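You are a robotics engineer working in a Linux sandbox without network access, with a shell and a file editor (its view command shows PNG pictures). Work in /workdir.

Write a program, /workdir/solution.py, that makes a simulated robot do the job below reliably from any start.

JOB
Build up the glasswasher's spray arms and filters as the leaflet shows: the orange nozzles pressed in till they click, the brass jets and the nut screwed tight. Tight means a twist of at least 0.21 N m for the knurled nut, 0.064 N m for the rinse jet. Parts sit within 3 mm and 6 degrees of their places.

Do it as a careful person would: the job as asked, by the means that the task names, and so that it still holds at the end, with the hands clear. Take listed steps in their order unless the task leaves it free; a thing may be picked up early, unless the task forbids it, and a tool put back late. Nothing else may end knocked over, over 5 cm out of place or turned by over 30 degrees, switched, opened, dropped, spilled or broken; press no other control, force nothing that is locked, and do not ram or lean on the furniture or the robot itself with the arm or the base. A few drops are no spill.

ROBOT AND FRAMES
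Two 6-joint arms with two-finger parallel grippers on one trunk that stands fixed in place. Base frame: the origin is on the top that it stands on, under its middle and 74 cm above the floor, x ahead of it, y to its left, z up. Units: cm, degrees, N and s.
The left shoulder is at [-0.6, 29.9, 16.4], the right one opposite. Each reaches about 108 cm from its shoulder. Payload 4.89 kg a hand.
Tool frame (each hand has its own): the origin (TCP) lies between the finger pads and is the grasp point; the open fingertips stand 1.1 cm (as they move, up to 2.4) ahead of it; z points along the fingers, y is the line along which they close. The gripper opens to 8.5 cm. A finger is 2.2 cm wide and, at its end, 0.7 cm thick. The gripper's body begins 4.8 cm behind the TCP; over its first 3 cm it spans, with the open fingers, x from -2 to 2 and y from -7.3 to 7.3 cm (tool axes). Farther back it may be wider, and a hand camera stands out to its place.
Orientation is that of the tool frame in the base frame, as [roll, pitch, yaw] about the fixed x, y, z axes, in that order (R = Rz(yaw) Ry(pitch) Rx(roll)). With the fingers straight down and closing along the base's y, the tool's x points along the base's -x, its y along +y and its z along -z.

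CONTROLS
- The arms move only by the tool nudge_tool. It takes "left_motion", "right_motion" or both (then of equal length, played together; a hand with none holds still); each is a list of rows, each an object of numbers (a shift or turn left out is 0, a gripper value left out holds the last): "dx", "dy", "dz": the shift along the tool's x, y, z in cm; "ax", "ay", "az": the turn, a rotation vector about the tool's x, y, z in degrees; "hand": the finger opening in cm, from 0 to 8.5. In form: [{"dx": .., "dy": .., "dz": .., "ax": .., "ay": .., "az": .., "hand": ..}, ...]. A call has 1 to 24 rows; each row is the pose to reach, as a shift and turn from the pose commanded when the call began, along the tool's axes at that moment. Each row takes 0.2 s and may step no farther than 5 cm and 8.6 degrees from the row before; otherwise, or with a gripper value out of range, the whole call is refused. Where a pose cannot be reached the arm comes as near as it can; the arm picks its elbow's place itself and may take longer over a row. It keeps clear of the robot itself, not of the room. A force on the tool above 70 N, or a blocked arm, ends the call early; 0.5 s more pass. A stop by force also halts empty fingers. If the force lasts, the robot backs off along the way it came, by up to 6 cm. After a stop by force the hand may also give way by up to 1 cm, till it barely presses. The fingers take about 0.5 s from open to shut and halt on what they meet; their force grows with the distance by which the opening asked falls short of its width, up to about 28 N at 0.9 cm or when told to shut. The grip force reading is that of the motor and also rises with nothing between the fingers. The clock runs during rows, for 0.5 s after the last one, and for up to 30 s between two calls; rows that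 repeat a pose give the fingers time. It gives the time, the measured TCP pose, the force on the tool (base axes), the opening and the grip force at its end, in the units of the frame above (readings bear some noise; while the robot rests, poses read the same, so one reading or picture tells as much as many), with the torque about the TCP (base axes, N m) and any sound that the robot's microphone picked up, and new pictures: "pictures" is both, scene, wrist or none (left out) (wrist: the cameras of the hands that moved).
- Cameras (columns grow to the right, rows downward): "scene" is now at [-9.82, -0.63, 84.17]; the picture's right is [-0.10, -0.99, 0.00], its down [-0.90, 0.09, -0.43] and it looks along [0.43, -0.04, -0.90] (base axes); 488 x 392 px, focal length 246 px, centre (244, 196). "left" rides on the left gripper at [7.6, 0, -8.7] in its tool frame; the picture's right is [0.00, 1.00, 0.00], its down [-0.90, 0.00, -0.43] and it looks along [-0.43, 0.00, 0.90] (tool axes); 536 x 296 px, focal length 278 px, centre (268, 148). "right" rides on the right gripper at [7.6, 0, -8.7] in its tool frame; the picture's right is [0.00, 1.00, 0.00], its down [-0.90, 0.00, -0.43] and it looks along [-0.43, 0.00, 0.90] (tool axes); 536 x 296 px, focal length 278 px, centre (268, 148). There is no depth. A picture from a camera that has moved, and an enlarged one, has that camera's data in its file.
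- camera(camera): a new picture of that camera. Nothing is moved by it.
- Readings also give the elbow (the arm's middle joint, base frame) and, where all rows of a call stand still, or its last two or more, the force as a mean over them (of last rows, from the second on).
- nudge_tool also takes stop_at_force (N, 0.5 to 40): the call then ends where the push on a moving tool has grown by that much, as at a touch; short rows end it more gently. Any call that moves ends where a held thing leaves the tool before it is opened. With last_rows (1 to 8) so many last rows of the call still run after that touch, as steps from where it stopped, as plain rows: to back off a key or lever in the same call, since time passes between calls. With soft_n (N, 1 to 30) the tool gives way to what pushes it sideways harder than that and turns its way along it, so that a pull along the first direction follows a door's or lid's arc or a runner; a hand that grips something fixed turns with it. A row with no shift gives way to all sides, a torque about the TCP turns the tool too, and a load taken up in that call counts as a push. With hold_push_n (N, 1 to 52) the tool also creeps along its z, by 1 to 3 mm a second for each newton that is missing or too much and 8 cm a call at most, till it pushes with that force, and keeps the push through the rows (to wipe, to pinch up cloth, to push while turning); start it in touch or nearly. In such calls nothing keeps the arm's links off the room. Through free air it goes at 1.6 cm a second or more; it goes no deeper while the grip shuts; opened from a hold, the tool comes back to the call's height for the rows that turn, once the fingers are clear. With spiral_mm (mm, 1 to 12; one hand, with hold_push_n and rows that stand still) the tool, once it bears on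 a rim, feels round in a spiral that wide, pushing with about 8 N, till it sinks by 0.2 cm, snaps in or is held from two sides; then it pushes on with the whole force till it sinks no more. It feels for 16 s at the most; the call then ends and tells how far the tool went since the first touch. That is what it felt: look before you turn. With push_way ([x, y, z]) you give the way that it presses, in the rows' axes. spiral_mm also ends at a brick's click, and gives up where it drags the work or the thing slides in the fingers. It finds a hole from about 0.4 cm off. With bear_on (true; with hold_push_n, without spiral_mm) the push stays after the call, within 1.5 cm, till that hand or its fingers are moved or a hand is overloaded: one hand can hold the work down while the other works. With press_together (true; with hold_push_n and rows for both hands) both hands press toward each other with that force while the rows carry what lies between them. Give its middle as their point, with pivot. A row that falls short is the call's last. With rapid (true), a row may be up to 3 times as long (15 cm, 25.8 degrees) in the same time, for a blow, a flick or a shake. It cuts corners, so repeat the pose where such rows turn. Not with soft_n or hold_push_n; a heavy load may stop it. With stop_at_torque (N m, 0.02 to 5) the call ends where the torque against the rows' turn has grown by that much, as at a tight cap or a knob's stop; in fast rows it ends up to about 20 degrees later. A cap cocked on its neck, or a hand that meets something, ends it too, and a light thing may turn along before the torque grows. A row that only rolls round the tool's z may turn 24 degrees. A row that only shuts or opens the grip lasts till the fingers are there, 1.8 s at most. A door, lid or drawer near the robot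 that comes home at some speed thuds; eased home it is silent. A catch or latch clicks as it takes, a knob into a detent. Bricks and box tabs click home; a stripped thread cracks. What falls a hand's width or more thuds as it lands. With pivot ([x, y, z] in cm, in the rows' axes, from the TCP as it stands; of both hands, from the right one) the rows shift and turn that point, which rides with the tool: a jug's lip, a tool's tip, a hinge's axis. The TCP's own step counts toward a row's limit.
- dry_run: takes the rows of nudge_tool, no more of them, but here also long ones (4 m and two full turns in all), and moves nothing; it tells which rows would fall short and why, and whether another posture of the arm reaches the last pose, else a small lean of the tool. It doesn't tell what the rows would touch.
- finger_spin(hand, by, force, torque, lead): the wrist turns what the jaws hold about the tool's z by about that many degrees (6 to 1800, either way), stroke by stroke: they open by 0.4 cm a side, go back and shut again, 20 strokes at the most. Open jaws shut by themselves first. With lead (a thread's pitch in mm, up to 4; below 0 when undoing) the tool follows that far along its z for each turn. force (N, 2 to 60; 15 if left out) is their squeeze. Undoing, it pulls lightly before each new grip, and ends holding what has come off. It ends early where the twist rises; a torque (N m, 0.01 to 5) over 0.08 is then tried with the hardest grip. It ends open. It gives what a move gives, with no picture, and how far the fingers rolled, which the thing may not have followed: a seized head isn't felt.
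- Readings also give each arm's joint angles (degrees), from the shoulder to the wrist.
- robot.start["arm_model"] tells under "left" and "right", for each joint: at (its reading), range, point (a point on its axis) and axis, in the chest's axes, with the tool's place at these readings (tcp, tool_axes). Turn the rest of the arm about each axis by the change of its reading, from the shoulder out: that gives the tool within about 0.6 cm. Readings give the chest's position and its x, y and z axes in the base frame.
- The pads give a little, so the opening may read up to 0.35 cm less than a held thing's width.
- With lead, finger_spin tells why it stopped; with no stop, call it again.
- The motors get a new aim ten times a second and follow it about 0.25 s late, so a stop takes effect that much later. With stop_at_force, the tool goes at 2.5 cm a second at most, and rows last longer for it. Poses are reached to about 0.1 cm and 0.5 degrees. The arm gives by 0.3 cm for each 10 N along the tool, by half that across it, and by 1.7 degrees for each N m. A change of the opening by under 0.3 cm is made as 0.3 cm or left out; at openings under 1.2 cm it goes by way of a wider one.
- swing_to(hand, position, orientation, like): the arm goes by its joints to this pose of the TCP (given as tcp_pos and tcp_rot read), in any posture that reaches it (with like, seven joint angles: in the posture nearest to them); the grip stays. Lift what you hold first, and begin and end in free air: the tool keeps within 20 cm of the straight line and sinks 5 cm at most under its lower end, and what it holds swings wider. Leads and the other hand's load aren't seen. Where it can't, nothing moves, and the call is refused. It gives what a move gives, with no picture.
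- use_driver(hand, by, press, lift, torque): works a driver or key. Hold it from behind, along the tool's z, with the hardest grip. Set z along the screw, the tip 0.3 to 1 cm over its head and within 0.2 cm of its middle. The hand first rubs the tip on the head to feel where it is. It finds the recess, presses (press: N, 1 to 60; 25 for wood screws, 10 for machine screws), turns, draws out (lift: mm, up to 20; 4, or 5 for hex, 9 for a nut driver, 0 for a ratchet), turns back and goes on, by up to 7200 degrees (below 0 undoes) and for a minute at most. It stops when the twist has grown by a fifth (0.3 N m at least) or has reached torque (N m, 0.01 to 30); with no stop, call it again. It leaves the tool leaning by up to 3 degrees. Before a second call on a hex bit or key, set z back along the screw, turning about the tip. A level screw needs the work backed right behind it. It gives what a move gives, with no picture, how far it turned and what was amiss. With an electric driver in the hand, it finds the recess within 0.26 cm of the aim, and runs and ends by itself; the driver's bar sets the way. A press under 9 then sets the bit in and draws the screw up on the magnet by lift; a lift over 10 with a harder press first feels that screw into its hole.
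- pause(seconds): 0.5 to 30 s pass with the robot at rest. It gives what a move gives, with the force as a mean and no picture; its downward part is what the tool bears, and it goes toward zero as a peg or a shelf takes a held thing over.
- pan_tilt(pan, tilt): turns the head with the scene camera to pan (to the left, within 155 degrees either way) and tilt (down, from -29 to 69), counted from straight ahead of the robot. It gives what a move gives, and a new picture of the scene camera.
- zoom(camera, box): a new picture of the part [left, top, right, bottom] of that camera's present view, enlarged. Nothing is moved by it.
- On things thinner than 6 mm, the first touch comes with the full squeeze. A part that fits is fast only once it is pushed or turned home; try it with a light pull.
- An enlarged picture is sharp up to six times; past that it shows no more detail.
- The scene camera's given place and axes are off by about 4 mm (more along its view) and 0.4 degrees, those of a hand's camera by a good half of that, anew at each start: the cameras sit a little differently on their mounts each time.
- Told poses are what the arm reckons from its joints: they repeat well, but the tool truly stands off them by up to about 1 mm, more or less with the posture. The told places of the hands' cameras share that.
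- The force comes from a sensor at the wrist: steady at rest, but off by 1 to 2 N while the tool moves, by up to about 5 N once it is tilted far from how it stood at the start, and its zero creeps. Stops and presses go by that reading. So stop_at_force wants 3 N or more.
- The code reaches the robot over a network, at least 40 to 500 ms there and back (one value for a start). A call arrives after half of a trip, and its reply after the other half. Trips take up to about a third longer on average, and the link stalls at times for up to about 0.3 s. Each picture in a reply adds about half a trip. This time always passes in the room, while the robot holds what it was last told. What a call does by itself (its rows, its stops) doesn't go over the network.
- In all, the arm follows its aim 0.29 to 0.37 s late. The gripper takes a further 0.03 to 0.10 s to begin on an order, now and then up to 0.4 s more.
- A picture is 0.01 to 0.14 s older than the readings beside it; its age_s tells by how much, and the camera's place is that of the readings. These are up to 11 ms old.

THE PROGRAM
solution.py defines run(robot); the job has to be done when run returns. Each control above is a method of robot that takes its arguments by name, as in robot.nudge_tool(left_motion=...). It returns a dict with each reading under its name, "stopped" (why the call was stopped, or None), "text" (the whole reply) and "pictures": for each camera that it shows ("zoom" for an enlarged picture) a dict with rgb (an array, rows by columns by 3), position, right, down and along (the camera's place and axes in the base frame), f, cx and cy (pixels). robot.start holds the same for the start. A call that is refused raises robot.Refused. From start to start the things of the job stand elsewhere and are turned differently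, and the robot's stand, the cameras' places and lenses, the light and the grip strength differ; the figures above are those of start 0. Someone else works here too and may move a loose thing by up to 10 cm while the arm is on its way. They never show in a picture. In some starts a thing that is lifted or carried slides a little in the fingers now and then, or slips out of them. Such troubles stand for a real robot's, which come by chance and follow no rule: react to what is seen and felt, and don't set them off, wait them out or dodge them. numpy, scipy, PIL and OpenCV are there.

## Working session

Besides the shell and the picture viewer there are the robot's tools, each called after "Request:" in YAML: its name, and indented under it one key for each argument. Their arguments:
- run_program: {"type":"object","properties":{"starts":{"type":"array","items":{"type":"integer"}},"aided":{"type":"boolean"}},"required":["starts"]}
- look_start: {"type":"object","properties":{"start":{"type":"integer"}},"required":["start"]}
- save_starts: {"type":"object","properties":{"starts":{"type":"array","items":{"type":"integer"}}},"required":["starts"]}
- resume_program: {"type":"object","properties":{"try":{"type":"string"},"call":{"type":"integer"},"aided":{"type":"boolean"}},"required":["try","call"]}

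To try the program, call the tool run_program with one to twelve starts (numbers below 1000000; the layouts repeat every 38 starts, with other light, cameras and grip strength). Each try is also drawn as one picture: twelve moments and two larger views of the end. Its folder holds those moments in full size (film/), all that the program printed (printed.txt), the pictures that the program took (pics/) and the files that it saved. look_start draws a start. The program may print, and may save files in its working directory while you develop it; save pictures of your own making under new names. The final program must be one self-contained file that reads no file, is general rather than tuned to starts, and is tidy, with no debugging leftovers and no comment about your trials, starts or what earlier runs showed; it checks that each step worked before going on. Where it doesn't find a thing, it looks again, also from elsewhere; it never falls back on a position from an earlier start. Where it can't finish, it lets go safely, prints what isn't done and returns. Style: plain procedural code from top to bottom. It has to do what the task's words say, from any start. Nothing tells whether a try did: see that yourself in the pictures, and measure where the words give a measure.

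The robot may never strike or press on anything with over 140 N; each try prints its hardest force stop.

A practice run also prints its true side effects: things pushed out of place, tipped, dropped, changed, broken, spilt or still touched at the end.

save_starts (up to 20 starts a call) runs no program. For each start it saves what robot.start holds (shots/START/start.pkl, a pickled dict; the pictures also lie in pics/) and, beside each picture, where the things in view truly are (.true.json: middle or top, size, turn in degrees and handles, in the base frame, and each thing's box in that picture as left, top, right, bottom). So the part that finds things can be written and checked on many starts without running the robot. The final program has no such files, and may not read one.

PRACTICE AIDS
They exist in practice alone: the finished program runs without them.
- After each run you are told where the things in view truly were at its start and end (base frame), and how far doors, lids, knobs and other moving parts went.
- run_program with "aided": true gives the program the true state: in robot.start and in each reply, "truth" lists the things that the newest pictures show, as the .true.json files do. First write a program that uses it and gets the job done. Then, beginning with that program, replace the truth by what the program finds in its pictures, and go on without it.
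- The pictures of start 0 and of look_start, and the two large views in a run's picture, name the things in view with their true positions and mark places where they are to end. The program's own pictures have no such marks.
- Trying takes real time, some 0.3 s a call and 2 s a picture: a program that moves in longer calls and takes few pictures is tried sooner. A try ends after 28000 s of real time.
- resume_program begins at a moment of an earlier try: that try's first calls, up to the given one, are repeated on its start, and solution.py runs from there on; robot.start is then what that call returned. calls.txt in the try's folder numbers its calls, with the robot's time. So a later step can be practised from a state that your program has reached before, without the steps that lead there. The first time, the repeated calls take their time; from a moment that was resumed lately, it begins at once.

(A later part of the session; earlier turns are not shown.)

```bash
cd /workdir; cat dev/p4_vision.py dev/p5_find.py
```

```text
# ---------------------------------------------------------------- fitting shapes to pictures

def outline(core, radius):
    """Points round a sweep's core, each with its outward direction."""
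    count = 3 if radius < 0.3 else 6 if radius < 1.3 else 9
    if core.any():
        count = 2 if radius < 0.5 else 4
    points, outward = [], []
    for quarter in range(4):
        angles = (quarter + (np.arange(count) + 0.5) / count) * np.pi / 2
        corner = core * np.sign([np.cos(angles[0]), np.sin(angles[0])])
        points += [corner] * count
        outward += [(np.cos(a), np.sin(a)) for a in angles]
        following = corner * ((-1, 1), (1, -1))[quarter % 2]
        span = length(following - corner)
        along = 0 if span == 0 else int(2.5 * np.sqrt(span)) + 1
        points += [corner + (following - corner) * (i + 0.5) / along for i in range(along)]
        outward += [(np.cos((quarter + 1) * np.pi / 2), np.sin((quarter + 1) * np.pi / 2))] * along
    return np.array(points), np.array(outward)


def sweep_edges(profile, core, pose, eye):
    """Points, tangents, outward directions and outline flags of the edges that face an eye."""
    eye = carry(inverse(pose), eye)
    base, out = outline(core, profile[1:-1, 0].max())
    steps = np.diff(profile, axis=0)
    slopes = np.c_[steps[:, 1], -steps[:, 0]] / length(steps)[:, None]
    rims = np.dstack([base + profile[:, :1, None] * out, np.repeat(profile[:, 1:], len(out), 1)])
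    normals = np.dstack([slopes[:, :1, None] * out, np.repeat(slopes[:, 1:], len(out), 1)])
    facing = ((eye - rims[:-1]) * normals).sum(2)
    before, after = facing[:-1] > 0, facing[1:] > 0
    convex = (steps[:-1, 0] * steps[1:, 1] - steps[:-1, 1] * steps[1:, 0] > 0)[:, None]
    shown = np.where(convex, before | after, before & after)
    tangents = np.broadcast_to(np.c_[-out[:, 1], out[:, 0], np.zeros(len(out))], rims[1:-1].shape)
    edges = [(rims[1:-1][shown], tangents[shown], (normals[:-1] + normals[1:])[shown], (before != after)[shown])]
    for band in range(1, len(steps) - 1):
        if slopes[band, 0] > 0.5 and length(steps[band]) > 0.3:
            for k in np.flatnonzero(facing[band] * np.roll(facing[band], 1) < 0):
                share = facing[band, k] / (facing[band, k] - facing[band, k - 1])
                ends = rims[band:band + 2, k] * (1 - share) + rims[band:band + 2, k - 1] * share
                count = int(5 * np.sqrt(length(steps[band])))
                edges.append((ends[0] + (ends[1] - ends[0]) * (np.arange(count)[:, None] + 0.5) / count,
                              np.tile(ends[1] - ends[0], (count, 1)), np.tile(normals[band, k], (count, 1)),
                              np.ones(count, bool)))
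    points, tangents, outward, flags = (np.concatenate(column) for column in zip(*edges))
    return carry(pose, points), tangents @ pose[:3, :3].T, outward @ pose[:3, :3].T, flags


def seen_edges(view, kind, pose, blockers=(), anywhere=False):
    """A shape's unhidden edge points in its own frame, their pixels, their normals there and outline flags."""
    shape = SHAPES[kind]
    camera = inverse(pose) @ eye_pose(view)
    points, tangents, outward, flags = (np.concatenate(column) for column in zip(
        *(sweep_edges(*one, camera[:3, 3]) for one in shape["sweeps"])))
    rays = camera[:3, 3] - points
    rays /= length(rays)[:, None]
    reach = np.arange(40) * (0.1 + 0.007 * np.arange(40)) + 0.2
    pack = packed(shape["solids"] + placed(list(blockers), inverse(pose)))
    depth = distances((points + reach[:, None, None] * rays).reshape(-1, 3), pack).reshape(len(reach), -1).min(0)
    across = np.cross(tangents, rays)
    across = (across * np.sign((across * outward).sum(1))[:, None]) @ camera[:3, :2]
    pixels = project(view, carry(pose, points))
    inside = ((pixels > 3) & (pixels < np.array(view["rgb"].shape[1::-1]) - 4)).all(1)
    shown = (depth > -0.05) & (inside | anywhere) & (length(across) > 1e-3)
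    return points[shown], pixels[shown], across[shown] / length(across[shown])[:, None], flags[shown]


def smoothed(view, blur):
    cache = view.setdefault("cache", {})
    if blur not in cache:
        cache[blur] = cv2.GaussianBlur(view["rgb"], (0, 0), blur)
    return cache[blur]


def ramp(values, low, high):
    return np.clip((values - low) / (high - low), 0, 1)


HUES = {"wash nozzle": (10, 29), "rinse jet": (33, 56), "thrust washer": (-14, 7), "fine sieve": (100, 155),
        "board": (200, 232)}


def tint(kind, rgb):
    """A measure that is higher on this kind of thing than round it."""
    if kind in HUES:
        hue, saturation, _ = np.moveaxis(cv2.cvtColor(rgb + 3, cv2.COLOR_RGB2HSV), -1, 0)
        low, high = HUES[kind]
        off = np.abs((hue - (low + high) / 2 + 180) % 360 - 180) - (high - low) / 2
        return ramp(off, 5, -1) * ramp(saturation, 0.3, 0.55)
    if kind in ("spacer sleeve", "knurled nut"):
        return -np.log(rgb.max(-1) + 10)
    return np.log(rgb[..., 0] + 10) * (kind not in ("overflow pipe", "filter cup", "leaflet"))


def edge_table(view, kind, pixels, normals, flags, step, half=20):
    """For each edge point, how much each place along its normal looks like that edge."""
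    image = smoothed(view, 0.7 * step)
    offsets = np.arange(-half - 1, half + 2) * step
    profiles = 0
    for aside in (-1.5, 0, 1.5):
        grid = pixels[:, None] + offsets[:, None] * normals[:, None] + aside * step * normals[:, None, ::-1] * (-1, 1)
        profiles = profiles + cv2.remap(image, grid.astype("f4"), None, cv2.INTER_LINEAR,
                                        borderMode=cv2.BORDER_REPLICATE) / 3
    level = ndimage.uniform_filter1d(profiles.mean(2), 9, axis=1)[:, 1:-1] + 30
    contrast = length(profiles[:, 2:] - profiles[:, :-2]) / level
    table = contrast / (contrast + 0.15)
    shade = tint(kind, profiles)
    fall = shade[:, :-2] - shade[:, 2:]
    table += 0.5 * flags[:, None] * fall / (np.abs(fall) + 0.2)
    return table - ndimage.uniform_filter1d(table, 15, axis=1) * 0.7, contrast


def edge_slopes(view, pose, points, normals):
    """Pixels by which edges move along their normals for a twist of the thing, and for one of the camera."""
    own = inverse(eye_pose(view)) @ pose
    seen = carry(own, points)
    pull = view["f"] / seen[:, 2:] * np.c_[normals, -(normals * seen[:, :2]).sum(1) / seen[:, 2]]
    turned = pull @ own[:3, :3]
    return (np.c_[turned, np.radians(np.cross(points, turned))], -np.c_[pull, np.radians(np.cross(seen, pull))])


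def nearest_peaks(table, contrast, within):
    """Offsets of the edges nearest to the model's, and how far each is to be trusted."""
    half = table.shape[1] // 2
    peaks = (contrast >= np.roll(contrast, 1, 1)) & (contrast > np.roll(contrast, -1, 1))
    worth = np.where(peaks, table, 0) * np.exp(-0.5 * ((np.arange(2 * half + 1) - half) / within) ** 2)
    best, rows = worth[:, 1:-1].argmax(1) + 1, np.arange(len(table))
    a, b, c = (contrast[rows, best + i] for i in (-1, 0, 1))
    offsets = best - half + np.clip(0.5 * (a - c) / np.minimum(a - 2 * b + c, -1e-6), -0.5, 0.5)
    return offsets, np.clip(worth[rows, best], 0, 0.3) / 0.3


def edge_data(view, kind, pose, step, blockers):
    points, pixels, normals, flags = seen_edges(view, kind, pose, list(blockers) + view.get("blockers", []))
    if len(points) < 8:
        return None
    table, contrast = edge_table(view, kind, pixels, normals, flags, step)
    return (table, contrast, np.where(flags, 1.0, 0.6), *(s / step for s in edge_slopes(view, pose, points, normals)))


def pixel_scale(view, pose):
    return view["f"] / max(1.0, carry(inverse(eye_pose(view)), pose[:3, 3])[2])


def fit(views, kind, pose, spread, reach, blockers=(), stray=0.0):
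    """The pose that best explains the views' edges, the least share of edges found in a view, and their weight.

    spread is how far each part of the twist is expected to be off, reach how far the edges may be, in cm.
    """
    spread, start = np.array(spread, float) + 1e-6, pose
    pose = pose @ from_twist(RANDOM.normal(0, spread * stray))
    for share in (1.0, 0.5, 0.25) if reach else ():
        data = [edge_data(view, kind, pose, max(1, round(pixel_scale(view, pose) * reach * share / 14)), blockers)
                for view in views]
        if not any(data):
            break
        table, _, weights, slopes, _ = (np.concatenate(column) for column in zip(*filter(None, data)))
        so_far, rows = to_twist(inverse(start) @ pose), np.arange(len(table))
        mean, scatter = np.zeros(6), np.diag((spread * share) ** 2)
        for blur in (3, 2.5, 2, 1.5, 1.2, 1, 0.7, 0.7):
            twists = np.r_[[mean], RANDOM.multivariate_normal(mean, scatter, 250, method="eigh")]
            places = np.clip(np.rint(twists @ slopes.T).astype(int) + 20, 0, 40)
            scores = ndimage.gaussian_filter1d(table, blur, axis=1)[rows, places] @ weights / weights.sum()
            best = twists[np.argsort(0.002 * (((twists + so_far) / spread) ** 2).sum(1) - scores)[:25]]
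            mean, scatter = best.mean(0), 0.75 * np.cov(best.T) + 0.25 * scatter
        pose = pose @ from_twist(mean)
    for within in (3.0, 2.0, 1.5, 1.5):
        data = [edge_data(view, kind, pose, 1 + (pixel_scale(view, pose) > 70), blockers) for view in views]
        if not any(data):
            break
        table, contrast, weights, slopes, _ = (np.concatenate(column) for column in zip(*filter(None, data)))
        offsets, trust = nearest_peaks(table, contrast, within)
        weighted = slopes.T * weights * trust / 10
        pose = pose @ from_twist(np.linalg.solve(weighted @ slopes + np.diag(spread ** -2),
                                                 weighted @ offsets - to_twist(inverse(start) @ pose) / spread ** 2))
    found = [(nearest_peaks(one[0], one[1], 1.5)[1] @ one[2], one[2].sum()) if one else (0, 1) for one in data]
    return pose, min(seen / due for seen, due in found), sum(seen - 0.45 * due for seen, due in found)


def best_fit(views, kind, pose, spread, reach, blockers=()):
    """The best of several fits from different beginnings, as (pose, match)."""
    fits = []
    for attempt in range(12):
        fits.append(fit(views, kind, pose, spread, reach / (1 + attempt % 2), blockers, min(1.0, attempt // 2 / 2)))
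        best = max(fits, key=lambda one: one[2])
        if attempt >= 2 and best[1] > 0.82:
            break
    keepfit(views, kind, pose, spread, reach, blockers, best)  #D
    return best[:2]


def calibrate(views, things):
    """Correct the cameras' told poses, and the poses of things, till all views agree."""
    cameras = sorted({view["camera"] for view in views})
    spread = np.concatenate([spread for _, spread in things] + [[0.25] * 3 + [0.25] * 3] * len(cameras)) + 1e-6
    so_far = np.zeros(len(spread))
    for step, within in ((3, 6), (3, 4), (2, 4), (2, 3), (1, 3), (1, 2), (1, 1.5), (1, 1.5)):
        matrix, vector = np.diag(spread ** -2), -so_far / spread ** 2
        for view in views:
            for i, (thing, _) in enumerate(things):
                data = edge_data(view, thing["kind"], thing["pose"], step, ())
                if data:
                    offsets, trust = nearest_peaks(data[0], data[1], within)
                    slopes = np.zeros((len(offsets), len(spread)))
                    j = len(things) + cameras.index(view["camera"])
                    slopes[:, 6 * i:6 * i + 6], slopes[:, 6 * j:6 * j + 6] = data[3:]
                    weighted = slopes.T * data[2] * trust / 10
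                    matrix, vector = matrix + weighted @ slopes, vector + weighted @ offsets
        change = np.linalg.solve(matrix, vector)
        so_far += change
        twists = [from_twist(twist) for twist in change.reshape(-1, 6)]
        for (thing, _), twist in zip(things, twists):
            thing["pose"] = thing["pose"] @ twist
        for camera, twist in zip(cameras, twists[len(things):]):
            LENS[camera] = LENS.get(camera, np.eye(4)) @ twist


# ---------------------------------------------------------------- finding things

PARTS = {kind: kind for kind in ("overflow pipe", "filter cup", "fine sieve", "bearing ring", "wash arm",
                                 "spacer sleeve", "rinse arm", "thrust washer", "knurled nut")}
PARTS.update({"wash nozzle %d" % (i + 1): "wash nozzle" for i in range(6)})
PARTS.update({"rinse jet %d" % (i + 1): "rinse jet" for i in range(4)})
TWO_SIDED = ("overflow pipe", "bearing ring", "spacer sleeve", "thrust washer")


def middle_of(kind):
    shape = SHAPES[kind]
    return np.array([0, 0, (shape["low"] + shape["high"]) / 2 if "low" in shape else HUB_TOP])


def place_of(thing):
    return carry(thing["pose"], middle_of(thing["kind"]))


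def lean_of(pose):
    return angle(pose[:3, 2], np.array([0, 0, 1.0]))


def floor_at(points):
    """The height of the table, the board or the plate under points."""
    points = np.asarray(points, float)
    heights = np.zeros(points.shape[:-1])
    for name, half, top in (("board", (14, 36), BOARD_TOP), ("plate", (9, 14), PLATE_TOP)):
        if name in WORLD:
            over = (np.abs(carry(inverse(WORLD[name]["pose"]), points)[..., :2]) < half).all(-1)
            heights = np.where(over, WORLD[name]["pose"][2, 3] + top, heights)
    return heights


def resting(kind, yaw, lean):
    """A part's pose at rest on the plane z = 0, with its middle over the origin."""
    pose = turn("z", yaw) @ turn("y", lean) @ shift(*-middle_of(kind))
    if "tubes" not in SHAPES[kind]:
        return shift(z=middle_of(kind)[2]) @ pose
    corners = [(x, 0, z) for outer, _, low, high in SHAPES[kind]["tubes"] for z in (low, high) for x in (-outer, outer)]
    return shift(z=-carry(pose, corners)[:, 2].min()) @ pose


def settled(kind, pose):
    """A pose made exact where the part plainly rests flat; a part that is alike at both ends points up."""
    if kind not in PARTS.values():
        return pose
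    middle = carry(pose, middle_of(kind))
    if kind in TWO_SIDED and pose[2, 2] < 0:
        pose = pose @ shift(z=SHAPES[kind]["high"]) @ turn("x", 180)
    for lean in (0, 90, 180):
        yaw = heading(pose[:3, 2] if lean == 90 else pose[:3, 0])
        flat = shift(*middle[:2], floor_at(middle)) @ resting(kind, yaw, lean)
        if abs(lean_of(pose) - lean) < 5 and length(carry(flat, middle_of(kind)) - middle) < 0.4:
            return flat
    return pose


def on_the_level(pose, sideways, yaw):
    """The spread of a twist that keeps a thing's height and lean."""
    return np.r_[sideways * np.sqrt(1.0001 - pose[2, :3] ** 2), yaw * np.abs(pose[2, :3])]


def ways_to_rest(kind, toppled):
    """The headings and leans in which a part is looked for."""
    if "tubes" not in SHAPES[kind]:
        return [(yaw, 0) for yaw in np.arange(0, 360 if kind == "plate" else 180, 2.5)]
    lying = [(yaw, 109 if kind == "fine sieve" else 90) for yaw in range(0, 360, 18)]
    if kind in ("wash nozzle", "rinse jet"):
        return [(0, 0), (0, 180)] + lying
    leaning = [(yaw, lean) for lean in (20, 42) for yaw in range(0, 360, 45)] * (kind != "overflow pipe")
    return [(0, 0)] + leaning + (lying + [(0, 180)]) * toppled


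def rescaled(view, factor):
    rgb = cv2.resize(smoothed(view, max(0.3, 0.4 / factor)), None, fx=factor, fy=factor)
    return dict(view, rgb=rgb, f=view["f"] * factor, centre=(view["centre"] + 0.5) * factor - 0.5, cache={})


def direction_maps(view, kind):
    """How much each pixel looks like an inner edge, or like the outline, for 16 directions of its normal."""
    image = smoothed(view, 0.8)
    level = cv2.blur(image.mean(2), (7, 7)) + 30
    slopes = [cv2.Sobel(image, -1, *order) / 4 for order in ((1, 0), (0, 1))]
    shade = cv2.GaussianBlur(tint(kind, image).astype("f4"), (0, 0), 0.6)
    falls = [cv2.Sobel(shade, -1, *order) / -4 for order in ((1, 0), (0, 1))]
    directions = [(float(np.cos(a)), float(np.sin(a))) for a in np.arange(16) * np.pi / 8]
    contrast = [length(c * slopes[0] + s * slopes[1]) / level for c, s in directions[:8]]
    edges = [one / (one + 0.15) for one in contrast]
    inner = [cv2.GaussianBlur(edges[i] - 0.7 * edges[i - 4], (0, 0), 0.8) for i in range(8)] * 2
    fall = [c * falls[0] + s * falls[1] for c, s in directions]
    outer = [one + cv2.GaussianBlur(0.5 * f / (np.abs(f) + 0.2), (0, 0), 0.8) for one, f in zip(inner, fall)]
    return np.array([0.6 * one for one in inner] + outer, "f4")


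def likely_pixels(view, kind, scale):
    """Where the middle of this kind of thing may be, by colour or by darkness."""
    image = smoothed(view, 0.8)
    if kind in HUES:
        return cv2.GaussianBlur(tint(kind, image), (0, 0), 0.6 * scale) > 0.15
    square = np.ones((int(6 * scale),) * 2, "u1")
    if kind == "bearing ring":
        ratio = (cv2.morphologyEx(image.min(2), cv2.MORPH_OPEN, square) + 5) / (image.min(2) + 5)
        return cv2.GaussianBlur(ratio, (0, 0), scale) < 0.93
    ratio = (image.max(2) + 5) / (cv2.morphologyEx(image.max(2), cv2.MORPH_CLOSE, square) + 5)
    if kind == "overflow pipe":
        return ratio > 0
    return cv2.GaussianBlur(ratio, (0, 0), (0.3 if "arm" in kind else 0.8) * scale) < 0.8


def in_sight(view, points):
    """Which points lie on the table with nothing big between them and the camera."""
    solids = ROOM[1:] + view.get("blockers", [])
    if "leaflet" in WORLD:
        solids = solids + placed(SHAPES["leaflet"]["solids"], WORLD["leaflet"]["pose"])
    if "board" in WORLD:
        solids = solids + placed([TRAY], WORLD["board"]["pose"])
    rays = eye_pose(view)[:3, 3] - points
    rays /= length(rays)[:, None]
    pack = packed(solids)
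    unhidden = [distances(points + reach * rays, pack) > -0.9 for reach in (0, 2, 5, 8, 11, 15)]
    return np.all(unhidden, 0) & (points[:, 1] > -50)


def candidates(view, kind, count, near=None, toppled=False):
    """The poses at which a kind's edges match a picture best; near is (point, radius) to search only there."""
    reference = np.array([33.0, 0, 0]) if near is None else near[0]
    scale = 14 if kind in ("wash nozzle", "rinse jet") else 10 if "tubes" in SHAPES[kind] else 6
    view = rescaled(view, scale / pixel_scale(view, shift(*reference)))
    rows, columns = np.nonzero(likely_pixels(view, kind, scale)[::2, ::2])
    pixels = np.c_[columns, rows] * 2
    rise = middle_of(kind)[2] - SHAPES[kind].get("low", 0)
    points = at_height(view, pixels, BOARD_TOP + rise)
    floors = floor_at(points)
    points = at_height(view, pixels, floors[:, None] + rise)
    allowed = np.ones(len(points), bool) if near is None else length((points - near[0])[:, :2]) < near[1]
    allowed[allowed] = in_sight(view, points[allowed])
    pixels, points, floors = pixels[allowed], points[allowed], floors[allowed]
    maps = np.pad(direction_maps(view, kind), ((0, 0), (120, 120), (120, 120)))
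    cells = (points[:, :2] - reference[:2]) // (14 if scale > 6 else 22) @ (1, 100) if near is None else np.zeros(len(points))
    found = []
    for cell in np.unique(cells):
        own = np.flatnonzero(cells == cell)
        centre = points[own].mean(0)
        for yaw, lean in ways_to_rest(kind, toppled):
            rest = resting(kind, yaw, lean)
            lift = carry(rest, middle_of(kind))[2]
            pose = shift(*centre[:2], floors[own].mean()) @ rest
            _, edge, normals, flags = seen_edges(dict(view, blockers=[]), kind, pose, anywhere=True)
            few = slice(None, None, len(edge) // 70 + 1)
            offsets = np.rint(edge - project(view, carry(pose, middle_of(kind))))[few].astype(int).clip(-119, 119) + 120
            layers = np.rint(np.arctan2(normals[:, 1], normals[:, 0]) * 8 / np.pi).astype(int) % 16 + 16 * flags
            scores = maps[layers[few], pixels[own, 1:] + offsets[:, 1], pixels[own, :1] + offsets[:, 0]].mean(1)
            for _ in range(3):
                best = own[scores.argmax()]
                spot = at_height(view, pixels[best], floors[best] + lift)
                found.append((scores.max(), shift(*spot[:2], floors[best]) @ rest))
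                scores[length(pixels[own] - pixels[best]) < scale] = -1
    chosen = []
    for score, pose in sorted(found, key=lambda pair: -pair[0]):
        same = [other for other in chosen
                if length((carry(pose, middle_of(kind)) - carry(other, middle_of(kind)))[:2]) < 1]
        if score > 0.05 and len(chosen) < count and len(same) < (3 if near is None else 6) and all(
                angle(pose[:3, 2], other[:3, 2]) > 30 for other in same):
            chosen.append(pose)
    return chosen


def freedom(kind, sideways, upward, lean):
    """The spread of a part's twist: turned parts have no turn of their own."""
    if "tubes" in SHAPES[kind]:
        return [sideways, sideways, max(sideways, upward), lean, lean, 0]
    return [sideways, sideways, upward, lean / 10, lean / 10, 2 * sideways + 0.5]


def find_board(view):
    rows, columns = np.nonzero(cv2.GaussianBlur(tint("board", smoothed(view, 2)), (0, 0), 2)[::3, ::3] > 0.3)
    points = at_height(view, np.c_[columns, rows] * 3, BOARD_TOP)[:, :2]
    blue = np.histogram2d(*points.T, bins=(np.arange(0, 71), np.arange(-60, 61)))[0] > 3
    covered = ndimage.uniform_filter(blue.astype(float), (28, 72), mode="constant")
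    if covered.max() < 0.25:
        raise Setback("the parts board is not to be seen")
    middle = np.argwhere(covered > covered.max() - 0.005).mean(0) - (0, 60)
    (x, y), _, yaw = cv2.minAreaRect(points[(np.abs(points - middle) < (17, 39)).all(1)].astype("f4"))
    pose = fit([view], "board", shift(x, y) @ turn("z", (yaw + 45) % 90 - 45), [1, 1, 0.3, 0, 0, 1], 2)[0]
    pose[2, 3] = 0
    WORLD["board"] = dict(kind="board", pose=pose)


def find_leaflet(view):
    pose = WORLD["board"]["pose"] @ shift(26)
    for offsets, reach in (([(x, y) for x in (-4, 0, 4) for y in range(-15, 16, 3)], 3),
                           ([(x, 0) for x in np.arange(-3, 3.1, 0.5)], 0.7)):
        fits = [fit([view, view["whole"]], "leaflet", pose @ shift(*offset), [reach / 2] * 2 + [0, 0, 0, 2], reach)
                for offset in offsets]
        pose = max(fits, key=lambda one: one[2])[0]
    WORLD["leaflet"] = dict(kind="leaflet", pose=pose)


def find_plate(view):
    found = sightings(view, "plate", 3, (WORLD["board"]["pose"][:3, 3], 24))
    if not found or found[0][0] < 0.4:
        raise Setback("the sump plate is not to be seen")
    pose = found[0][1]
    WORLD["plate"] = dict(kind="plate", pose=shift(*pose[:2, 3], BOARD_TOP) @ turn("z", heading(pose[:3, 0])))


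def sightings(view, kind, count, near=None, toppled=False):
    """Candidates fitted to the picture, as (match, pose), the best first."""
    fits = [fit([view], kind, pose, freedom(kind, 0.2, 0.2, 6), 0.5)
            for pose in candidates(view, kind, count, near, toppled)]
    return sorted(((match, settled(kind, pose)) for pose, match, _ in fits), key=lambda pair: -pair[0])


def assign(view, wanted, toppled=False):
    """Find the wanted things in a picture, none of them where a known thing is, and note them."""
    taken = [place_of(thing) for name, thing in WORLD.items() if name not in wanted and name in PARTS]
    spots, best = [], {}
    for kind in sorted({PARTS[name] for name in wanted}):
        many = list(PARTS.values()).count(kind)
        for match, pose in sightings(view, kind, 5 + 3 * many, toppled=toppled):
            place = carry(pose, middle_of(kind))
            if match > 0.68 and not any(length((place - other)[:2]) < 1.1 for other in taken):
                if not any(length((place - spot)[:2]) < 1.3 for spot in spots):
                    spots.append(place)
                best.setdefault((kind, np.argmin([length((place - spot)[:2]) for spot in spots])), (match, pose))
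    matches = np.array([[best.get((PARTS[name], i), (0,))[0] for i in range(len(spots))] for name in wanted])
    for name in wanted:
        WORLD.pop(name, None)
    for row, column in zip(*linear_sum_assignment(matches ** 3, maximize=True)):
        if matches[row, column]:
            WORLD[wanted[row]] = dict(kind=PARTS[wanted[row]], pose=best[PARTS[wanted[row]], column][1],
                                      match=matches[row, column])


def neighbours(name, point, within=10):
    """The solids of the other things near a point."""
    solids = [solid for other, thing in WORLD.items() if other != name and thing["kind"] != "leaflet"
              and other not in [held for held, _ in HELD.values()]
              for solid in placed(SHAPES[thing["kind"]]["solids"], thing["pose"])] + ROOM[4:6]
    return [solid for solid in solids if distances(point[None], packed([solid]))[0] < within]


def measure(views, name):
    """A part's pose from close pictures, and the share of its edges that the worse of them shows."""
    thing = WORLD[name]
    kind, place = thing["kind"], place_of(thing)
    blockers = [solid for solid in neighbours(name, place) if solid[1][0] > 2 or solid[1][2] > 1.5]
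    guesses = [thing["pose"]] + [pose for view in views for pose in candidates(view, kind, 4, (place, 1.3), True)]
    fits = []
    for reach in (0.9, 0.5):
        fits += [fit(views, kind, guess, freedom(kind, 0.4 * reach, 0.5 * reach, 9 * reach), reach, blockers)
                 for guess in guesses]
        best = [pose for pose, _, _ in sorted(fits, key=lambda one: -one[2])[:3]]
        guesses = best + [pose @ shift(z=height) @ turn("x", 180) for pose in best
                          for height in {SHAPES[kind]["high"], 2 * middle_of(kind)[2]}]
    pose, match, _ = fit(views, kind, best[0], freedom(kind, 0.1, 0.1, 3), 0.25, blockers)
    return settled(kind, pose), match
```

```bash
cd /workdir; cat dev/p6_plan.py dev/p7_job.py dev/t8.py dev/t9.py
```

```text
# ---------------------------------------------------------------- choosing grips

# kind -> half width, the heights between which it is gripped, and how low fingers may reach at its place
GRIPS = {"overflow pipe": (1.2, 0.2, 8.8, 5.0), "filter cup": (2.4, 0.3, 3.8, 2.0), "fine sieve": (0.65, 0.8, 4.05, 2.8),
         "bearing ring": (2.1, 0, 1.0, 0.2), "wash arm": (1.5, 0, 2.4, 0.2), "wash nozzle": (0.8, 0, 1.22, 0.25),
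         "spacer sleeve": (1.645, 0, 2.2, 0.4), "rinse arm": (1.2, 0, 2.0, 0.2), "thrust washer": (1.4, 0, 1.0, 0.2),
         "knurled nut": (1.56, 0.63, 1.82, 0.6), "rinse jet": (0.87, 0, 1.28, 0.25)}

# name -> what takes it, its pose there, and how far over that it meets the rim and is free to move sideways
SEATS = {"overflow pipe": ("plate", shift(*PIPE_SEAT, PLATE_TOP - 1.6), 1.6, 1.6),
         "filter cup": ("plate", shift(*CUP_SEAT, PLATE_TOP - 1.6), 1.6, 1.6),
         "fine sieve": ("filter cup", shift(z=0.4), 3.4, 3.4)}
for part, height, spin in (("bearing ring", HUB_TOP, 0), ("wash arm", 6.4, 90), ("spacer sleeve", 8.8, 0),
                           ("rinse arm", 11.0, 0), ("thrust washer", SQUARE_TOP, 0), ("knurled nut", 14.0, 0)):
    rim = SQUARE_TOP if height < SQUARE_TOP else THREAD_TOP
    SEATS[part] = "plate", shift(z=height) @ turn("z", spin), rim - height, THREAD_TOP - height
for part, arm, depth in (("wash nozzle", "wash arm", 0.9), ("rinse jet", "rinse arm", 0.5)):
    for number, hole in enumerate(sorted(SHAPES[arm]["holes"], key=abs), 1):
        SEATS["%s %d" % (part, number)] = arm, shift(hole, 0, SHAPES[arm]["thick"]), depth, depth

# kind -> the thread's pitch in mm, and the twist to which it is tightened in N m
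THREADS = {"knurled nut": (1.25, 0.3), "rinse jet": (1.0, 0.1)}


def seat_of(name):
    return WORLD[SEATS[name][0]]["pose"] @ SEATS[name][1]


def grips(kind, tilt):
    """Places on a part for the middle of the fingertips' edge at one tilt of the tool, and how poor each is."""
    _, low, high, _ = GRIPS[kind]
    x, z = np.meshgrid(np.arange(-15, 16) / 10, np.arange(low - 1.5, high + 1.5, 0.05))
    edges = np.c_[x.ravel(), np.zeros(x.size), z.ravel()]
    wall = (np.linspace((0, 0, low), (0, 0, high), 40)[:, None] - edges) @ downward(0, tilt)[:3, :3]
    touch = ramp(np.abs(wall[..., 0]), 1.1, 0.7) * ramp(wall[..., 2], 0, -0.3) * ramp(wall[..., 2], -3.2, -2.9)
    span = touch.mean(0) * (high - low)
    centre = (wall * touch[..., None]).sum(0) / (touch.sum(0)[:, None] + 1e-6)
    poor = (3 * ramp(span, min(high - low, 2.2), 0) + 0.4 * np.abs(centre[:, 0]) + 0.1 * np.abs(centre[:, 2] + 1)
            + 0.03 * np.abs(edges[:, 2] - (low + high) / 2))
    return edges[span > 0.3], poor[span > 0.3]


def lowest_corner(pose, edges, tilt, half_width):
    """How low the fingertips reach for each of these grips on a part at a pose."""
    rises = np.abs((pose @ downward(0, tilt))[2, :2])
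    return carry(pose, edges)[:, 2] - rises @ (1.1, half_width + 1.0)


def ways_to_hold(name, lean):
    """Grips across a part that suit both where it lies and the lean at which it is to be set down.

    The lean is None for its place. Each way has a cost, the part's pose as gripped, the tool's pose on it,
    the width between the fingers and the part's pose as it is to rest.
    """
    kind, pose = WORLD[name]["kind"], WORLD[name]["pose"]
    half_width, _, _, lowest = GRIPS[kind]
    round_ = "tubes" in SHAPES[kind]
    if round_:
        pose = pose @ turn("z", heading(-pose[2, :2]))
    bottom = place_of(WORLD[name])[2] - carry(resting(kind, 0, lean_of(pose)), middle_of(kind))[2]
    steepest = 65 if lean is not None else 0 if kind in THREADS else 30
    for tilt in range(-170, 181, 10):
        last_slant = abs(abs(tilt) - (lean or 0))
        if last_slant > steepest:
            continue
        edges, poor = grips(kind, tilt)
        rest = np.eye(4) if lean is None else resting(kind, 0, np.copysign(lean, tilt))
        suits = lowest_corner(rest, edges, tilt, half_width) > (lowest if lean is None else 0.2) - 0.01
        if lean is None and kind in THREADS:
            suits &= edges[:, 0] == 0
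        for spin in range(0, 360, 15 if round_ else 180):
            spun = pose @ turn("z", spin)
            way = spun @ downward(0, tilt)
            slant = 180 - lean_of(way)
            if slant > 65:
                continue
            heights = lowest_corner(spun, edges, tilt, half_width) - bottom
            fitting = [np.where(suits & (heights > rise), poor, np.inf) for rise in (0.19, 0.6, 1.1, 1.5)]
            for best in {costs.argmin() for costs in fitting if costs.min() < np.inf}:
                cost = poor[best] + (slant / 50) ** 2 + (last_slant / (25 if lean is None else 50)) ** 2 + abs(way[2, 1])
                grip = shift(*edges[best]) @ downward(0, tilt) @ shift(z=-fingertip(2 * half_width))
                yield dict(cost=cost, pose=spun, grip=grip, width=2 * half_width, rest=rest)


def ways_to_shift(name):
    """Grips from above on any two sides of a part, good enough to move it into the open as it lies."""
    kind, pose, middle = WORLD[name]["kind"], WORLD[name]["pose"], place_of(WORLD[name])
    points = carry(pose, part_balls(kind)[:, :3])
    foot = np.r_[middle[:2], points[:, 2].min()]
    low = max(0.25, middle[2] - foot[2] - 1.0)
    for yaw in range(0, 360, 15):
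        across = (points - foot) @ downward(yaw)[:3, 1]
        oblique = abs(np.sin(2 * np.arcsin(np.clip(pose[:3, 2] @ downward(yaw)[:3, 1], -1, 1))))
        for tilt, aside, rise in itertools.product((0, -15, 15), (0, -0.6, 0.6), (0, 0.3)):
            edge = foot + (0, 0, low + rise + 1.1 * abs(np.sin(np.radians(tilt))))
            if np.ptp(across) < 7.2 and edge[2] < middle[2] - 0.15:
                tool = (shift(*edge) @ downward(yaw, tilt)
                        @ shift(aside, (across.min() + across.max()) / 2, -fingertip(np.ptp(across))))
                yield dict(cost=1.5 * oblique + np.ptp(across) / 2 + abs(tilt) / 15 + 2 * abs(aside) + 3 * rise, pose=pose,
                           grip=inverse(pose) @ tool, width=np.ptp(across), rest=shift(*-foot) @ pose)


def awkwardness(hand, tool, width, spare, heights, pack):
    """How cramped the hand is as it opens and shuts at a pose, backs off and rises; infinite where it can't."""
    opened, shut = hand_balls(width + spare), hand_balls(width)
    checks = [(tool, opened), (tool, shut)] + [(tool @ shift(z=-back), opened) for back in (5, 2.5, 1)]
    checks += [(shift(z=height) @ tool, shut) for height in heights]
    if any(clearance(hand, pose, balls, pack) < 0.03 for pose, balls in checks):
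        return np.inf
    q = joints_for(hand, tool)
    to_limits = np.minimum(q - JOINT_LOW, JOINT_HIGH - q)
    balls = moved_balls(tool, opened)
    strays = np.array([(x * far, y * far, 0) for far in (0.3, 0.8) for x, y in ((1, 0), (0, 1), (-1, 0), (0, -1))])
    gaps = distances((balls[:, :3] + strays[:, None]).reshape(-1, 3), pack).reshape(len(strays), -1) - balls[:, 3]
    return 0.4 * (gaps.min(1) < 0).sum() + abs(q[5]) / 300 + 2 * ramp(to_limits, 15, 0).sum()


def free_spots(name):
    """Level places with room round them to set a part down, as (cost, point), the best first."""
    kind, pack = WORLD[name]["kind"], obstacles("left", without=[name])
    size = {"overflow pipe": 5.0, "wash arm": 12.0, "rinse arm": 12.0}.get(kind, SHAPES[kind]["radius"] + 0.8)
    around = np.array([(np.cos(a), np.sin(a), 0) for a in np.arange(12) * np.pi / 6])
    if "holes" in SHAPES[kind]:
        footprint = np.array([(x, y, 0) for x in np.linspace(-size, size, 13) for y in (-2.2, 0, 2.2)])
    else:
        footprint = np.concatenate([around * far for far in np.linspace(0, size, 4)])
    surroundings = np.concatenate([around * far for far in (3.0, 4.0, 5.5)])
    spots = []
    for x in np.arange(18.0, 45, 1.5):
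        for y in np.arange(-42.0, 42, 1.5):
            spot = np.array([x, y, floor_at((x, y, 0))])
            gaps = distances(np.r_[footprint, surroundings] + spot + (0, 0, 0.5), pack)
            if spot[2] < PLATE_TOP and np.abs(gaps[:len(footprint)] - 0.5).max() < 0.1:
                cost = 0.15 * (gaps < 0.4).sum() + length(spot - place_of(WORLD[name])) / 40 + abs(x - 30) / 30
                spots.append((cost + unrest(name), spot))
    chosen = []
    for cost, spot in sorted(spots, key=lambda pair: pair[0]):
        if len(chosen) < 8 and all(length(spot - other) > 5 for _, other in chosen):
            chosen.append((cost, spot))
    return chosen


def unrest(name):
    """A chance cost that grows with each setback, so that the next try goes another way."""
    return RANDOM.uniform(0, TRIES.get(name, 0) / 3)


def best_release(hand, name, way, spots, packs):
    """The least awkward pose for a held part on one of these spots, or with none at its place, as (cost, pose)."""
    kind = WORLD[name]["kind"]
    spins = range(0, 360, 15 if "tubes" in SHAPES[kind] else 180)
    if spots is None:
        free = SEATS[name][3]
        heights, goals = (free / 2, free, free + 3), [(0, seat_of(name) @ turn("z", spin)) for spin in spins]
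    else:
        heights = (3,)
        goals = [(cost, shift(*spot) @ turn("z", spin) @ way["rest"]) for cost, spot in spots for spin in spins]
    best = (np.inf, None)
    for cost, pose in goals:
        if cost < best[0]:
            cost += awkwardness(hand, pose @ way["grip"], way["width"], 0.5, heights, packs[hand]) + unrest(name)
        if cost < best[0] and abs(lean_of(pose) - 90) < 35:
            next_grip = shift(*carry(pose, middle_of(kind))) @ downward(heading(-pose[:3, 2]), 30) @ shift(z=-2.5)
            cost += min(awkwardness(either, next_grip, 2 * GRIPS[kind][0], 1.2, (), packs[either]) for either in SIDE)
        if cost < best[0]:
            best = cost, pose
    return best


def best_move(name, ways, spots, hands):
    """The cheapest of these ways, completed by the hand, the fingers' spare opening and the part's goal; or None."""
    packs = {hand: obstacles(hand, without=[name]) for hand in SIDE}
    best, releases = dict(cost=np.inf), {}
    for way, hand in itertools.product(sorted(ways, key=lambda one: one["cost"]), hands):
        for spare, penalty in ((1.2, 0), (0.6, 1)):
            cost = way["cost"] + penalty + unrest(name)
            if cost < best["cost"]:
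                cost += awkwardness(hand, way["pose"] @ way["grip"], way["width"], spare, (3,), packs[hand])
            if cost < best["cost"]:
                key = hand, way["grip"].round(2).tobytes()
                if key not in releases:
                    releases[key] = best_release(hand, name, way, spots, packs)
                if cost + releases[key][0] < best["cost"]:
                    best = dict(way, cost=cost + releases[key][0], hand=hand, spare=spare, goal=releases[key][1],
                                final=spots is None)
    return best if "hand" in best else None


def plan_move(name, hands=tuple(SIDE)):
    """How to take a part to its place, or else a step nearer: upright, on its side or just into the open."""
    move = best_move(name, ways_to_hold(name, None), None, hands)
    spots = [] if move else free_spots(name)
    move = move or best_move(name, ways_to_hold(name, 0), spots, hands)
    if "tubes" in SHAPES[WORLD[name]["kind"]]:
        if lean_of(WORLD[name]["pose"]) > 125:
            move = move or best_move(name, ways_to_hold(name, 115), spots, hands)
        move = move or best_move(name, ways_to_shift(name), spots, hands)
    if not move:
        raise Setback("there is no room to grip the %s" % WORLD[name]["kind"])
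    return move


# ---------------------------------------------------------------- looking closely

def size_of(kind):
    shape = SHAPES[kind]
    return 12.3 if "holes" in shape else np.hypot(shape["radius"], (shape["high"] - shape["low"]) / 2)


def calibrate_hand(robot, hand):
    """Find how a hand's camera sits on its mount, from the plate seen all round; gives the plate's pose."""
    point, views = carry(WORLD["plate"]["pose"], (0, 0, 7)), []
    for yaw, tilt in ((-150, 0), (-90, 10), (-30, -25), (0, 15), (30, 0), (90, -10), (150, 0)):
        tool = looking_at(point, yaw, tilt, 26)
        if clearance(hand, tool, hand_balls(8.5), obstacles(hand)) > 1:
            travel(robot, hand, tool)
            views.append(close_up(robot, hand, point, 12))
    if len(views) < 3:
        raise Setback("there is no room to look at the plate")
    plate = dict(kind="plate", pose=fit(views, "plate", WORLD["plate"]["pose"], [0.6, 0.6, 0, 0, 0, 1], 1.5)[0])
    calibrate(views, [(plate, [0.5, 0.5, 0.03, 0.03, 0.03, 1])])
    if fit(views, "plate", plate["pose"], [0.1, 0.1, 0, 0, 0, 0.1], 0)[1] < 0.4:
        raise Setback("the pictures of the plate don't agree")
    return plate["pose"]


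def first_survey(robot):
    view = overview(robot)
    find_board(view)
    find_leaflet(view)
    find_plate(view)
    left, right = (calibrate_hand(robot, hand) for hand in SIDE)
    WORLD["plate"]["pose"] = left @ from_twist(to_twist(inverse(left) @ right) / 2)
    calibrate([view], [(WORLD["plate"], [0.01] * 6), (WORLD["board"], [1, 1, 0.03, 0.03, 0.03, 1])])
    find_leaflet(view)
    assign(view, list(PARTS))


def locate(robot, name, hand):
    """Measure a loose part from two sides, if possible with this hand."""
    kind, point = WORLD[name]["kind"], place_of(WORLD[name])
    options = {either: viewpoints(either, point, name, 18 + size_of(kind) / 2) for either in SIDE}
    hand = min(SIDE, key=lambda either: options[either][0] + 3 * (either != hand))
    if options[hand][1] is None:
        raise Setback("there is no room to look at the %s" % kind)
    views = []
    for tool in options[hand][1:]:
        travel(robot, hand, tool)
        views.append(close_up(robot, hand, point, size_of(kind) + 1.2))
    pose, match = measure(views, name)
    log("located", name, rd(carry(pose, middle_of(kind))), rd(lean_of(pose)), rd(match))  #D
    if match < 0.55:
        raise Setback("the %s is not where it was" % kind)
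    WORLD[name]["pose"] = pose


def look_again(robot, hand, name):
    """A loose part's pose as the hand sees it from where it is."""
    thing = WORLD[name]
    kind, pose, point = thing["kind"], thing["pose"], place_of(thing)
    view = close_up(robot, hand, point, size_of(kind) + 0.8)
    spread = on_the_level(pose, 0.2, 1.0 if "holes" in SHAPES[kind] else 3.0)
    pose, match = best_fit([view], kind, pose, spread + np.r_[[0.02] * 3, 0.3, 0.3, 0], 0.5, neighbours(name, point))
    log("again", rd(to_twist(inverse(thing["pose"]) @ pose)), rd(match))  #D
    if match < 0.55:
        raise Setback("the %s has moved" % kind)
    return pose


def check_hold(robot, hand):
    """Measure how the held part sits in the fingers."""
    name, in_hand = HELD[hand]
    kind, pose = WORLD[name]["kind"], tool_now(hand) @ in_hand
    view = close_up(robot, hand, carry(pose, middle_of(kind)), min(size_of(kind), 6.0) + 0.8)
    pose, match = best_fit([view], kind, pose, [0.3, 0.12, 0.2, 1, 5, 0.5 * ("holes" in SHAPES[kind])], 0.7)
    log("hold", rd(to_twist(inverse(tool_now(hand) @ in_hand) @ pose)), rd(match))  #D
    if match < 0.5:
        raise Setback("the %s is askew in the fingers" % kind)
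    HELD[hand] = name, inverse(tool_now(hand)) @ pose


def reseat():
    for name in SEATS:
        if name in SEATED:
            WORLD[name]["pose"] = seat_of(name)


def refit(view, name, point, spread, reach):
    """Fit the plate, or a part on it, anew."""
    thing, blockers = WORLD[name], neighbours(name, point, 16)
    for hand, (held, in_hand) in HELD.items():
        blockers += placed(SHAPES[PARTS[held]]["solids"], tool_now(hand) @ in_hand)
    pose, match = best_fit([view], thing["kind"], thing["pose"], spread, reach, blockers)
    log("refit", name, rd(carry(pose @ inverse(thing["pose"]), point) - point, 3), rd(to_twist(inverse(thing["pose"]) @ pose)[3:]), rd(match))  #D
    if match < 0.45:
        raise Setback("the %s is not where it was" % thing["kind"])
    thing["pose"] = pose


def check_seat(robot, hand, name):
    """Measure the thing that takes a part: first as a whole, then close round the part's place."""
    carrier, _, rim, _ = SEATS[name]
    mouth = (0, 0, rim + SHAPES[PARTS[name]]["low"])
    point = carry(seat_of(name), mouth)
    view = close_up(robot, hand, point, 12)
    refit(view, "plate", point, [0.4, 0.4, 0, 0, 0, 0.5], 1.0)
    reseat()
    loose = carrier != "plate"
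    if loose:
        refit(view, carrier, point, [0.15, 0.15, 0.05, 0.5, 0.5, 1.0], 0.5)
    point = carry(seat_of(name), mouth)
    view = close_up(robot, hand, point, 3.2)
    refit(view, carrier, point, [0.15, 0.15, 0.02 * loose, 0.1 * loose, 0.1 * loose, 0.1], 0.35)


# ---------------------------------------------------------------- handling

def feel_toward(robot, hand, goal, force, step, **options):
    """Move slowly toward a pose; tells whether a push of that force ended the move."""
    poses = line(AIM[hand], goal, step) + [goal]
    return any(send(robot, hand, poses[first:first + 24], stop_at_force=force, **options)["stopped"]
               for first in range(0, len(poses), 24))


def pick_up(robot, name):
    """Take a part in the grip that suits its next move, and give that move."""
    locate(robot, name, plan_move(name)["hand"])
    move = plan_move(name)
    hand, kind, width = move["hand"], WORLD[name]["kind"], move["width"]
    log("PLAN", name, hand, "final" if move["final"] else rd(move["goal"][:3, 3]), "lean", rd(lean_of(move["goal"]), 0), "slant", rd(180 - lean_of(move["pose"] @ move["grip"]), 0), rd(180 - lean_of(move["goal"] @ move["grip"]), 0), "spare", move["spare"], "cost", rd(move["cost"]))  #D
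    set_fingers(robot, hand, width + move["spare"])
    travel(robot, hand, move["pose"] @ move["grip"] @ shift(z=-5))
    tool = look_again(robot, hand, name) @ inverse(WORLD[name]["pose"]) @ move["pose"] @ move["grip"]
    slide(robot, hand, tool @ shift(z=-2.5), 1.5)
    if feel_toward(robot, hand, tool, 5, 0.25):
        raise Setback("the fingers met something on the way to the %s" % kind)
    set_fingers(robot, hand, max(0, width - 1.5))
    if opening_now(hand) < 2 * GRIPS[kind][0] - 0.8:
        raise Setback("the fingers missed the %s" % kind)
    HELD[hand] = name, inverse(move["grip"])
    slide(robot, hand, shift(z=3) @ AIM[hand], 0.6)
    return move


def let_go(robot, hand):
    name, in_hand = HELD.pop(hand)
    WORLD[name]["pose"] = tool_now(hand) @ in_hand
    set_fingers(robot, hand, opening_now(hand) + 0.7)
    slide(robot, hand, AIM[hand] @ shift(z=-5), 0.5)


def set_down(robot, hand, goal):
    travel(robot, hand, shift(z=3) @ goal @ inverse(HELD[hand][1]))
    if lean_of(goal) < 1:
        check_hold(robot, hand)
    tool = goal @ inverse(HELD[hand][1])
    slide(robot, hand, shift(z=0.6) @ tool, 0.8)
    feel_toward(robot, hand, shift(z=-0.3) @ tool, 3, 0.06)
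    log("set down", rd(tool_now(hand)[2, 3] - tool[2, 3]))  #D
    let_go(robot, hand)


def beside(hand, name, tool):
    """A free pose near one over a part's place, from which the camera sees that place past the fingers."""
    balls, pack = carried_balls(hand, opening_now(hand)), obstacles(hand)
    level = turn("z", heading(tool[:3, 1]) - 90)
    offsets = [(2.5, y, 2.5) for y in (4.5, -4.5)] * ("holes" in SHAPES[PARTS[name]])
    offsets = offsets or [(size_of(PARTS[name]) / 2 + 0.5, y, z) for z in (2.5, 4, 6) for y in (0, 2, -2)]
    options = [shift(*carry(level, offset)) @ tool for offset in offsets]
    return max(options, key=lambda pose: min(1.0, clearance(hand, pose, balls, pack)))


def insert(robot, hand, goal):
    name = HELD[hand][0]
    kind, (_, _, rim, free) = PARTS[name], SEATS[name]
    spin = inverse(seat_of(name)) @ goal
    travel(robot, hand, beside(hand, name, shift(z=free) @ goal @ inverse(HELD[hand][1])))
    check_hold(robot, hand)
    check_seat(robot, hand, name)
    tool = seat_of(name) @ spin @ inverse(HELD[hand][1])
    slide(robot, hand, shift(z=free + 2) @ tool, 1.5)
    line_up(robot, hand, shift(z=free + 0.4) @ tool)
    log("lined up", rd(tool_now(hand)[:3, 3] - tool[:3, 3], 3), READ[hand + "_wrist_force"])  #D
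    for low, step in ((rim + 0.3, 0.2), (rim - 0.6, 0.06), (0.3, 0.25), (-0.5, 0.06)):
        if AIM[hand][2, 3] - tool[2, 3] > low + 0.15:
            hit = feel_toward(robot, hand, shift(z=low) @ tool, 3 if kind in THREADS else 6, step)
            log("  at", rd(tool_now(hand)[:3, 3] - tool[:3, 3], 3), hit, READ[hand + "_wrist_force"])  #D
            if hit:
                break
    if kind == "wash nozzle":
        feel_toward(robot, hand, shift(z=-1.2) @ tool, 18, 0.06)
        log("  pressed", rd(tool_now(hand)[:3, 3] - tool[:3, 3], 3), READ[hand + "_wrist_force"])  #D
    if kind in THREADS:
        checkpoint("thread")
        for k in range(6):
            note(robot.finger_spin(hand=hand, by=360, lead=THREADS[kind][0], torque=THREADS[kind][1]))
            log("  spun", rd(tool_now(hand)[:3, 3] - tool[:3, 3], 3), READ["stopped"], READ[hand + "_wrist_force"], READ[hand + "_wrist_torque"], READ[hand + "_gripper_width"], joints_now(hand)[5], truth_of(kind, tool[:3, 3]))
            AIM[hand] = tool_now(hand)
        return
    let_go(robot, hand)
    SEATED.add(name)
    reseat()


def fit_part(robot, name):
    for _ in range(5):
        move = pick_up(robot, name)
        if move["final"]:
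            return insert(robot, move["hand"], move["goal"])
        set_down(robot, move["hand"], move["goal"])


def begin(robot):
    note(robot.start)
    READ["wide"] = {hand: as_view(robot.start["pictures"][hand], hand) for hand in SIDE}
    for hand in SIDE:
        AIM[hand] = tool_now(hand)
        slide(robot, hand, shift(z=max(0, 45 - AIM[hand][2, 3])) @ AIM[hand])


ORDER = (["overflow pipe", "filter cup", "fine sieve", "bearing ring", "wash arm"]
         + ["wash nozzle %d" % i for i in range(1, 7)] + ["spacer sleeve", "rinse arm", "thrust washer", "knurled nut"]
         + ["rinse jet %d" % i for i in range(1, 5)])
def run(robot):
    robot=Counted(robot)
    if not restore(robot):
        begin(robot); first_survey(robot); log({n:rd(w['pose'][:3,3],1) for n,w in WORLD.items() if n not in PARTS}); checkpoint('survey')
    for name in ORDER[11:15]:
        if name in SEATED: continue
        try: fit_part(robot,name)
        except Setback as e: log('SETBACK',e); return
        checkpoint(name)
def run(robot):
    robot=Counted(robot); restore(robot); hand='left'
    def ramp_up(n,step):
        AIM[hand]=tool_now(hand); set_fingers(robot,hand,0); A=AIM[hand]; out=[]; j0=joints_now(hand)[5]
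        for a in range(0,n*step,step):
            r=send(robot,hand,[A@turn('z',a)]*4); out.append((rd(j0-joints_now(hand)[5],1),READ[hand+'_wrist_torque'][2]))
            if extra(r): break
        log(out); set_fingers(robot,hand,opening_now(hand)+1); slide(robot,hand,shift(z=5)@AIM[hand])
    z=tool_now(hand)[2,3]; ramp_up(24,4)
    T=seat_of('knurled nut'); tool=AIM[hand].copy(); tool[:3,3]=[30.85,2.6,24]; set_fingers(robot,hand,4.6); slide(robot,hand,tool); slide(robot,hand,shift(z=18.3-24)@tool,1)
    ramp_up(24,4)
```

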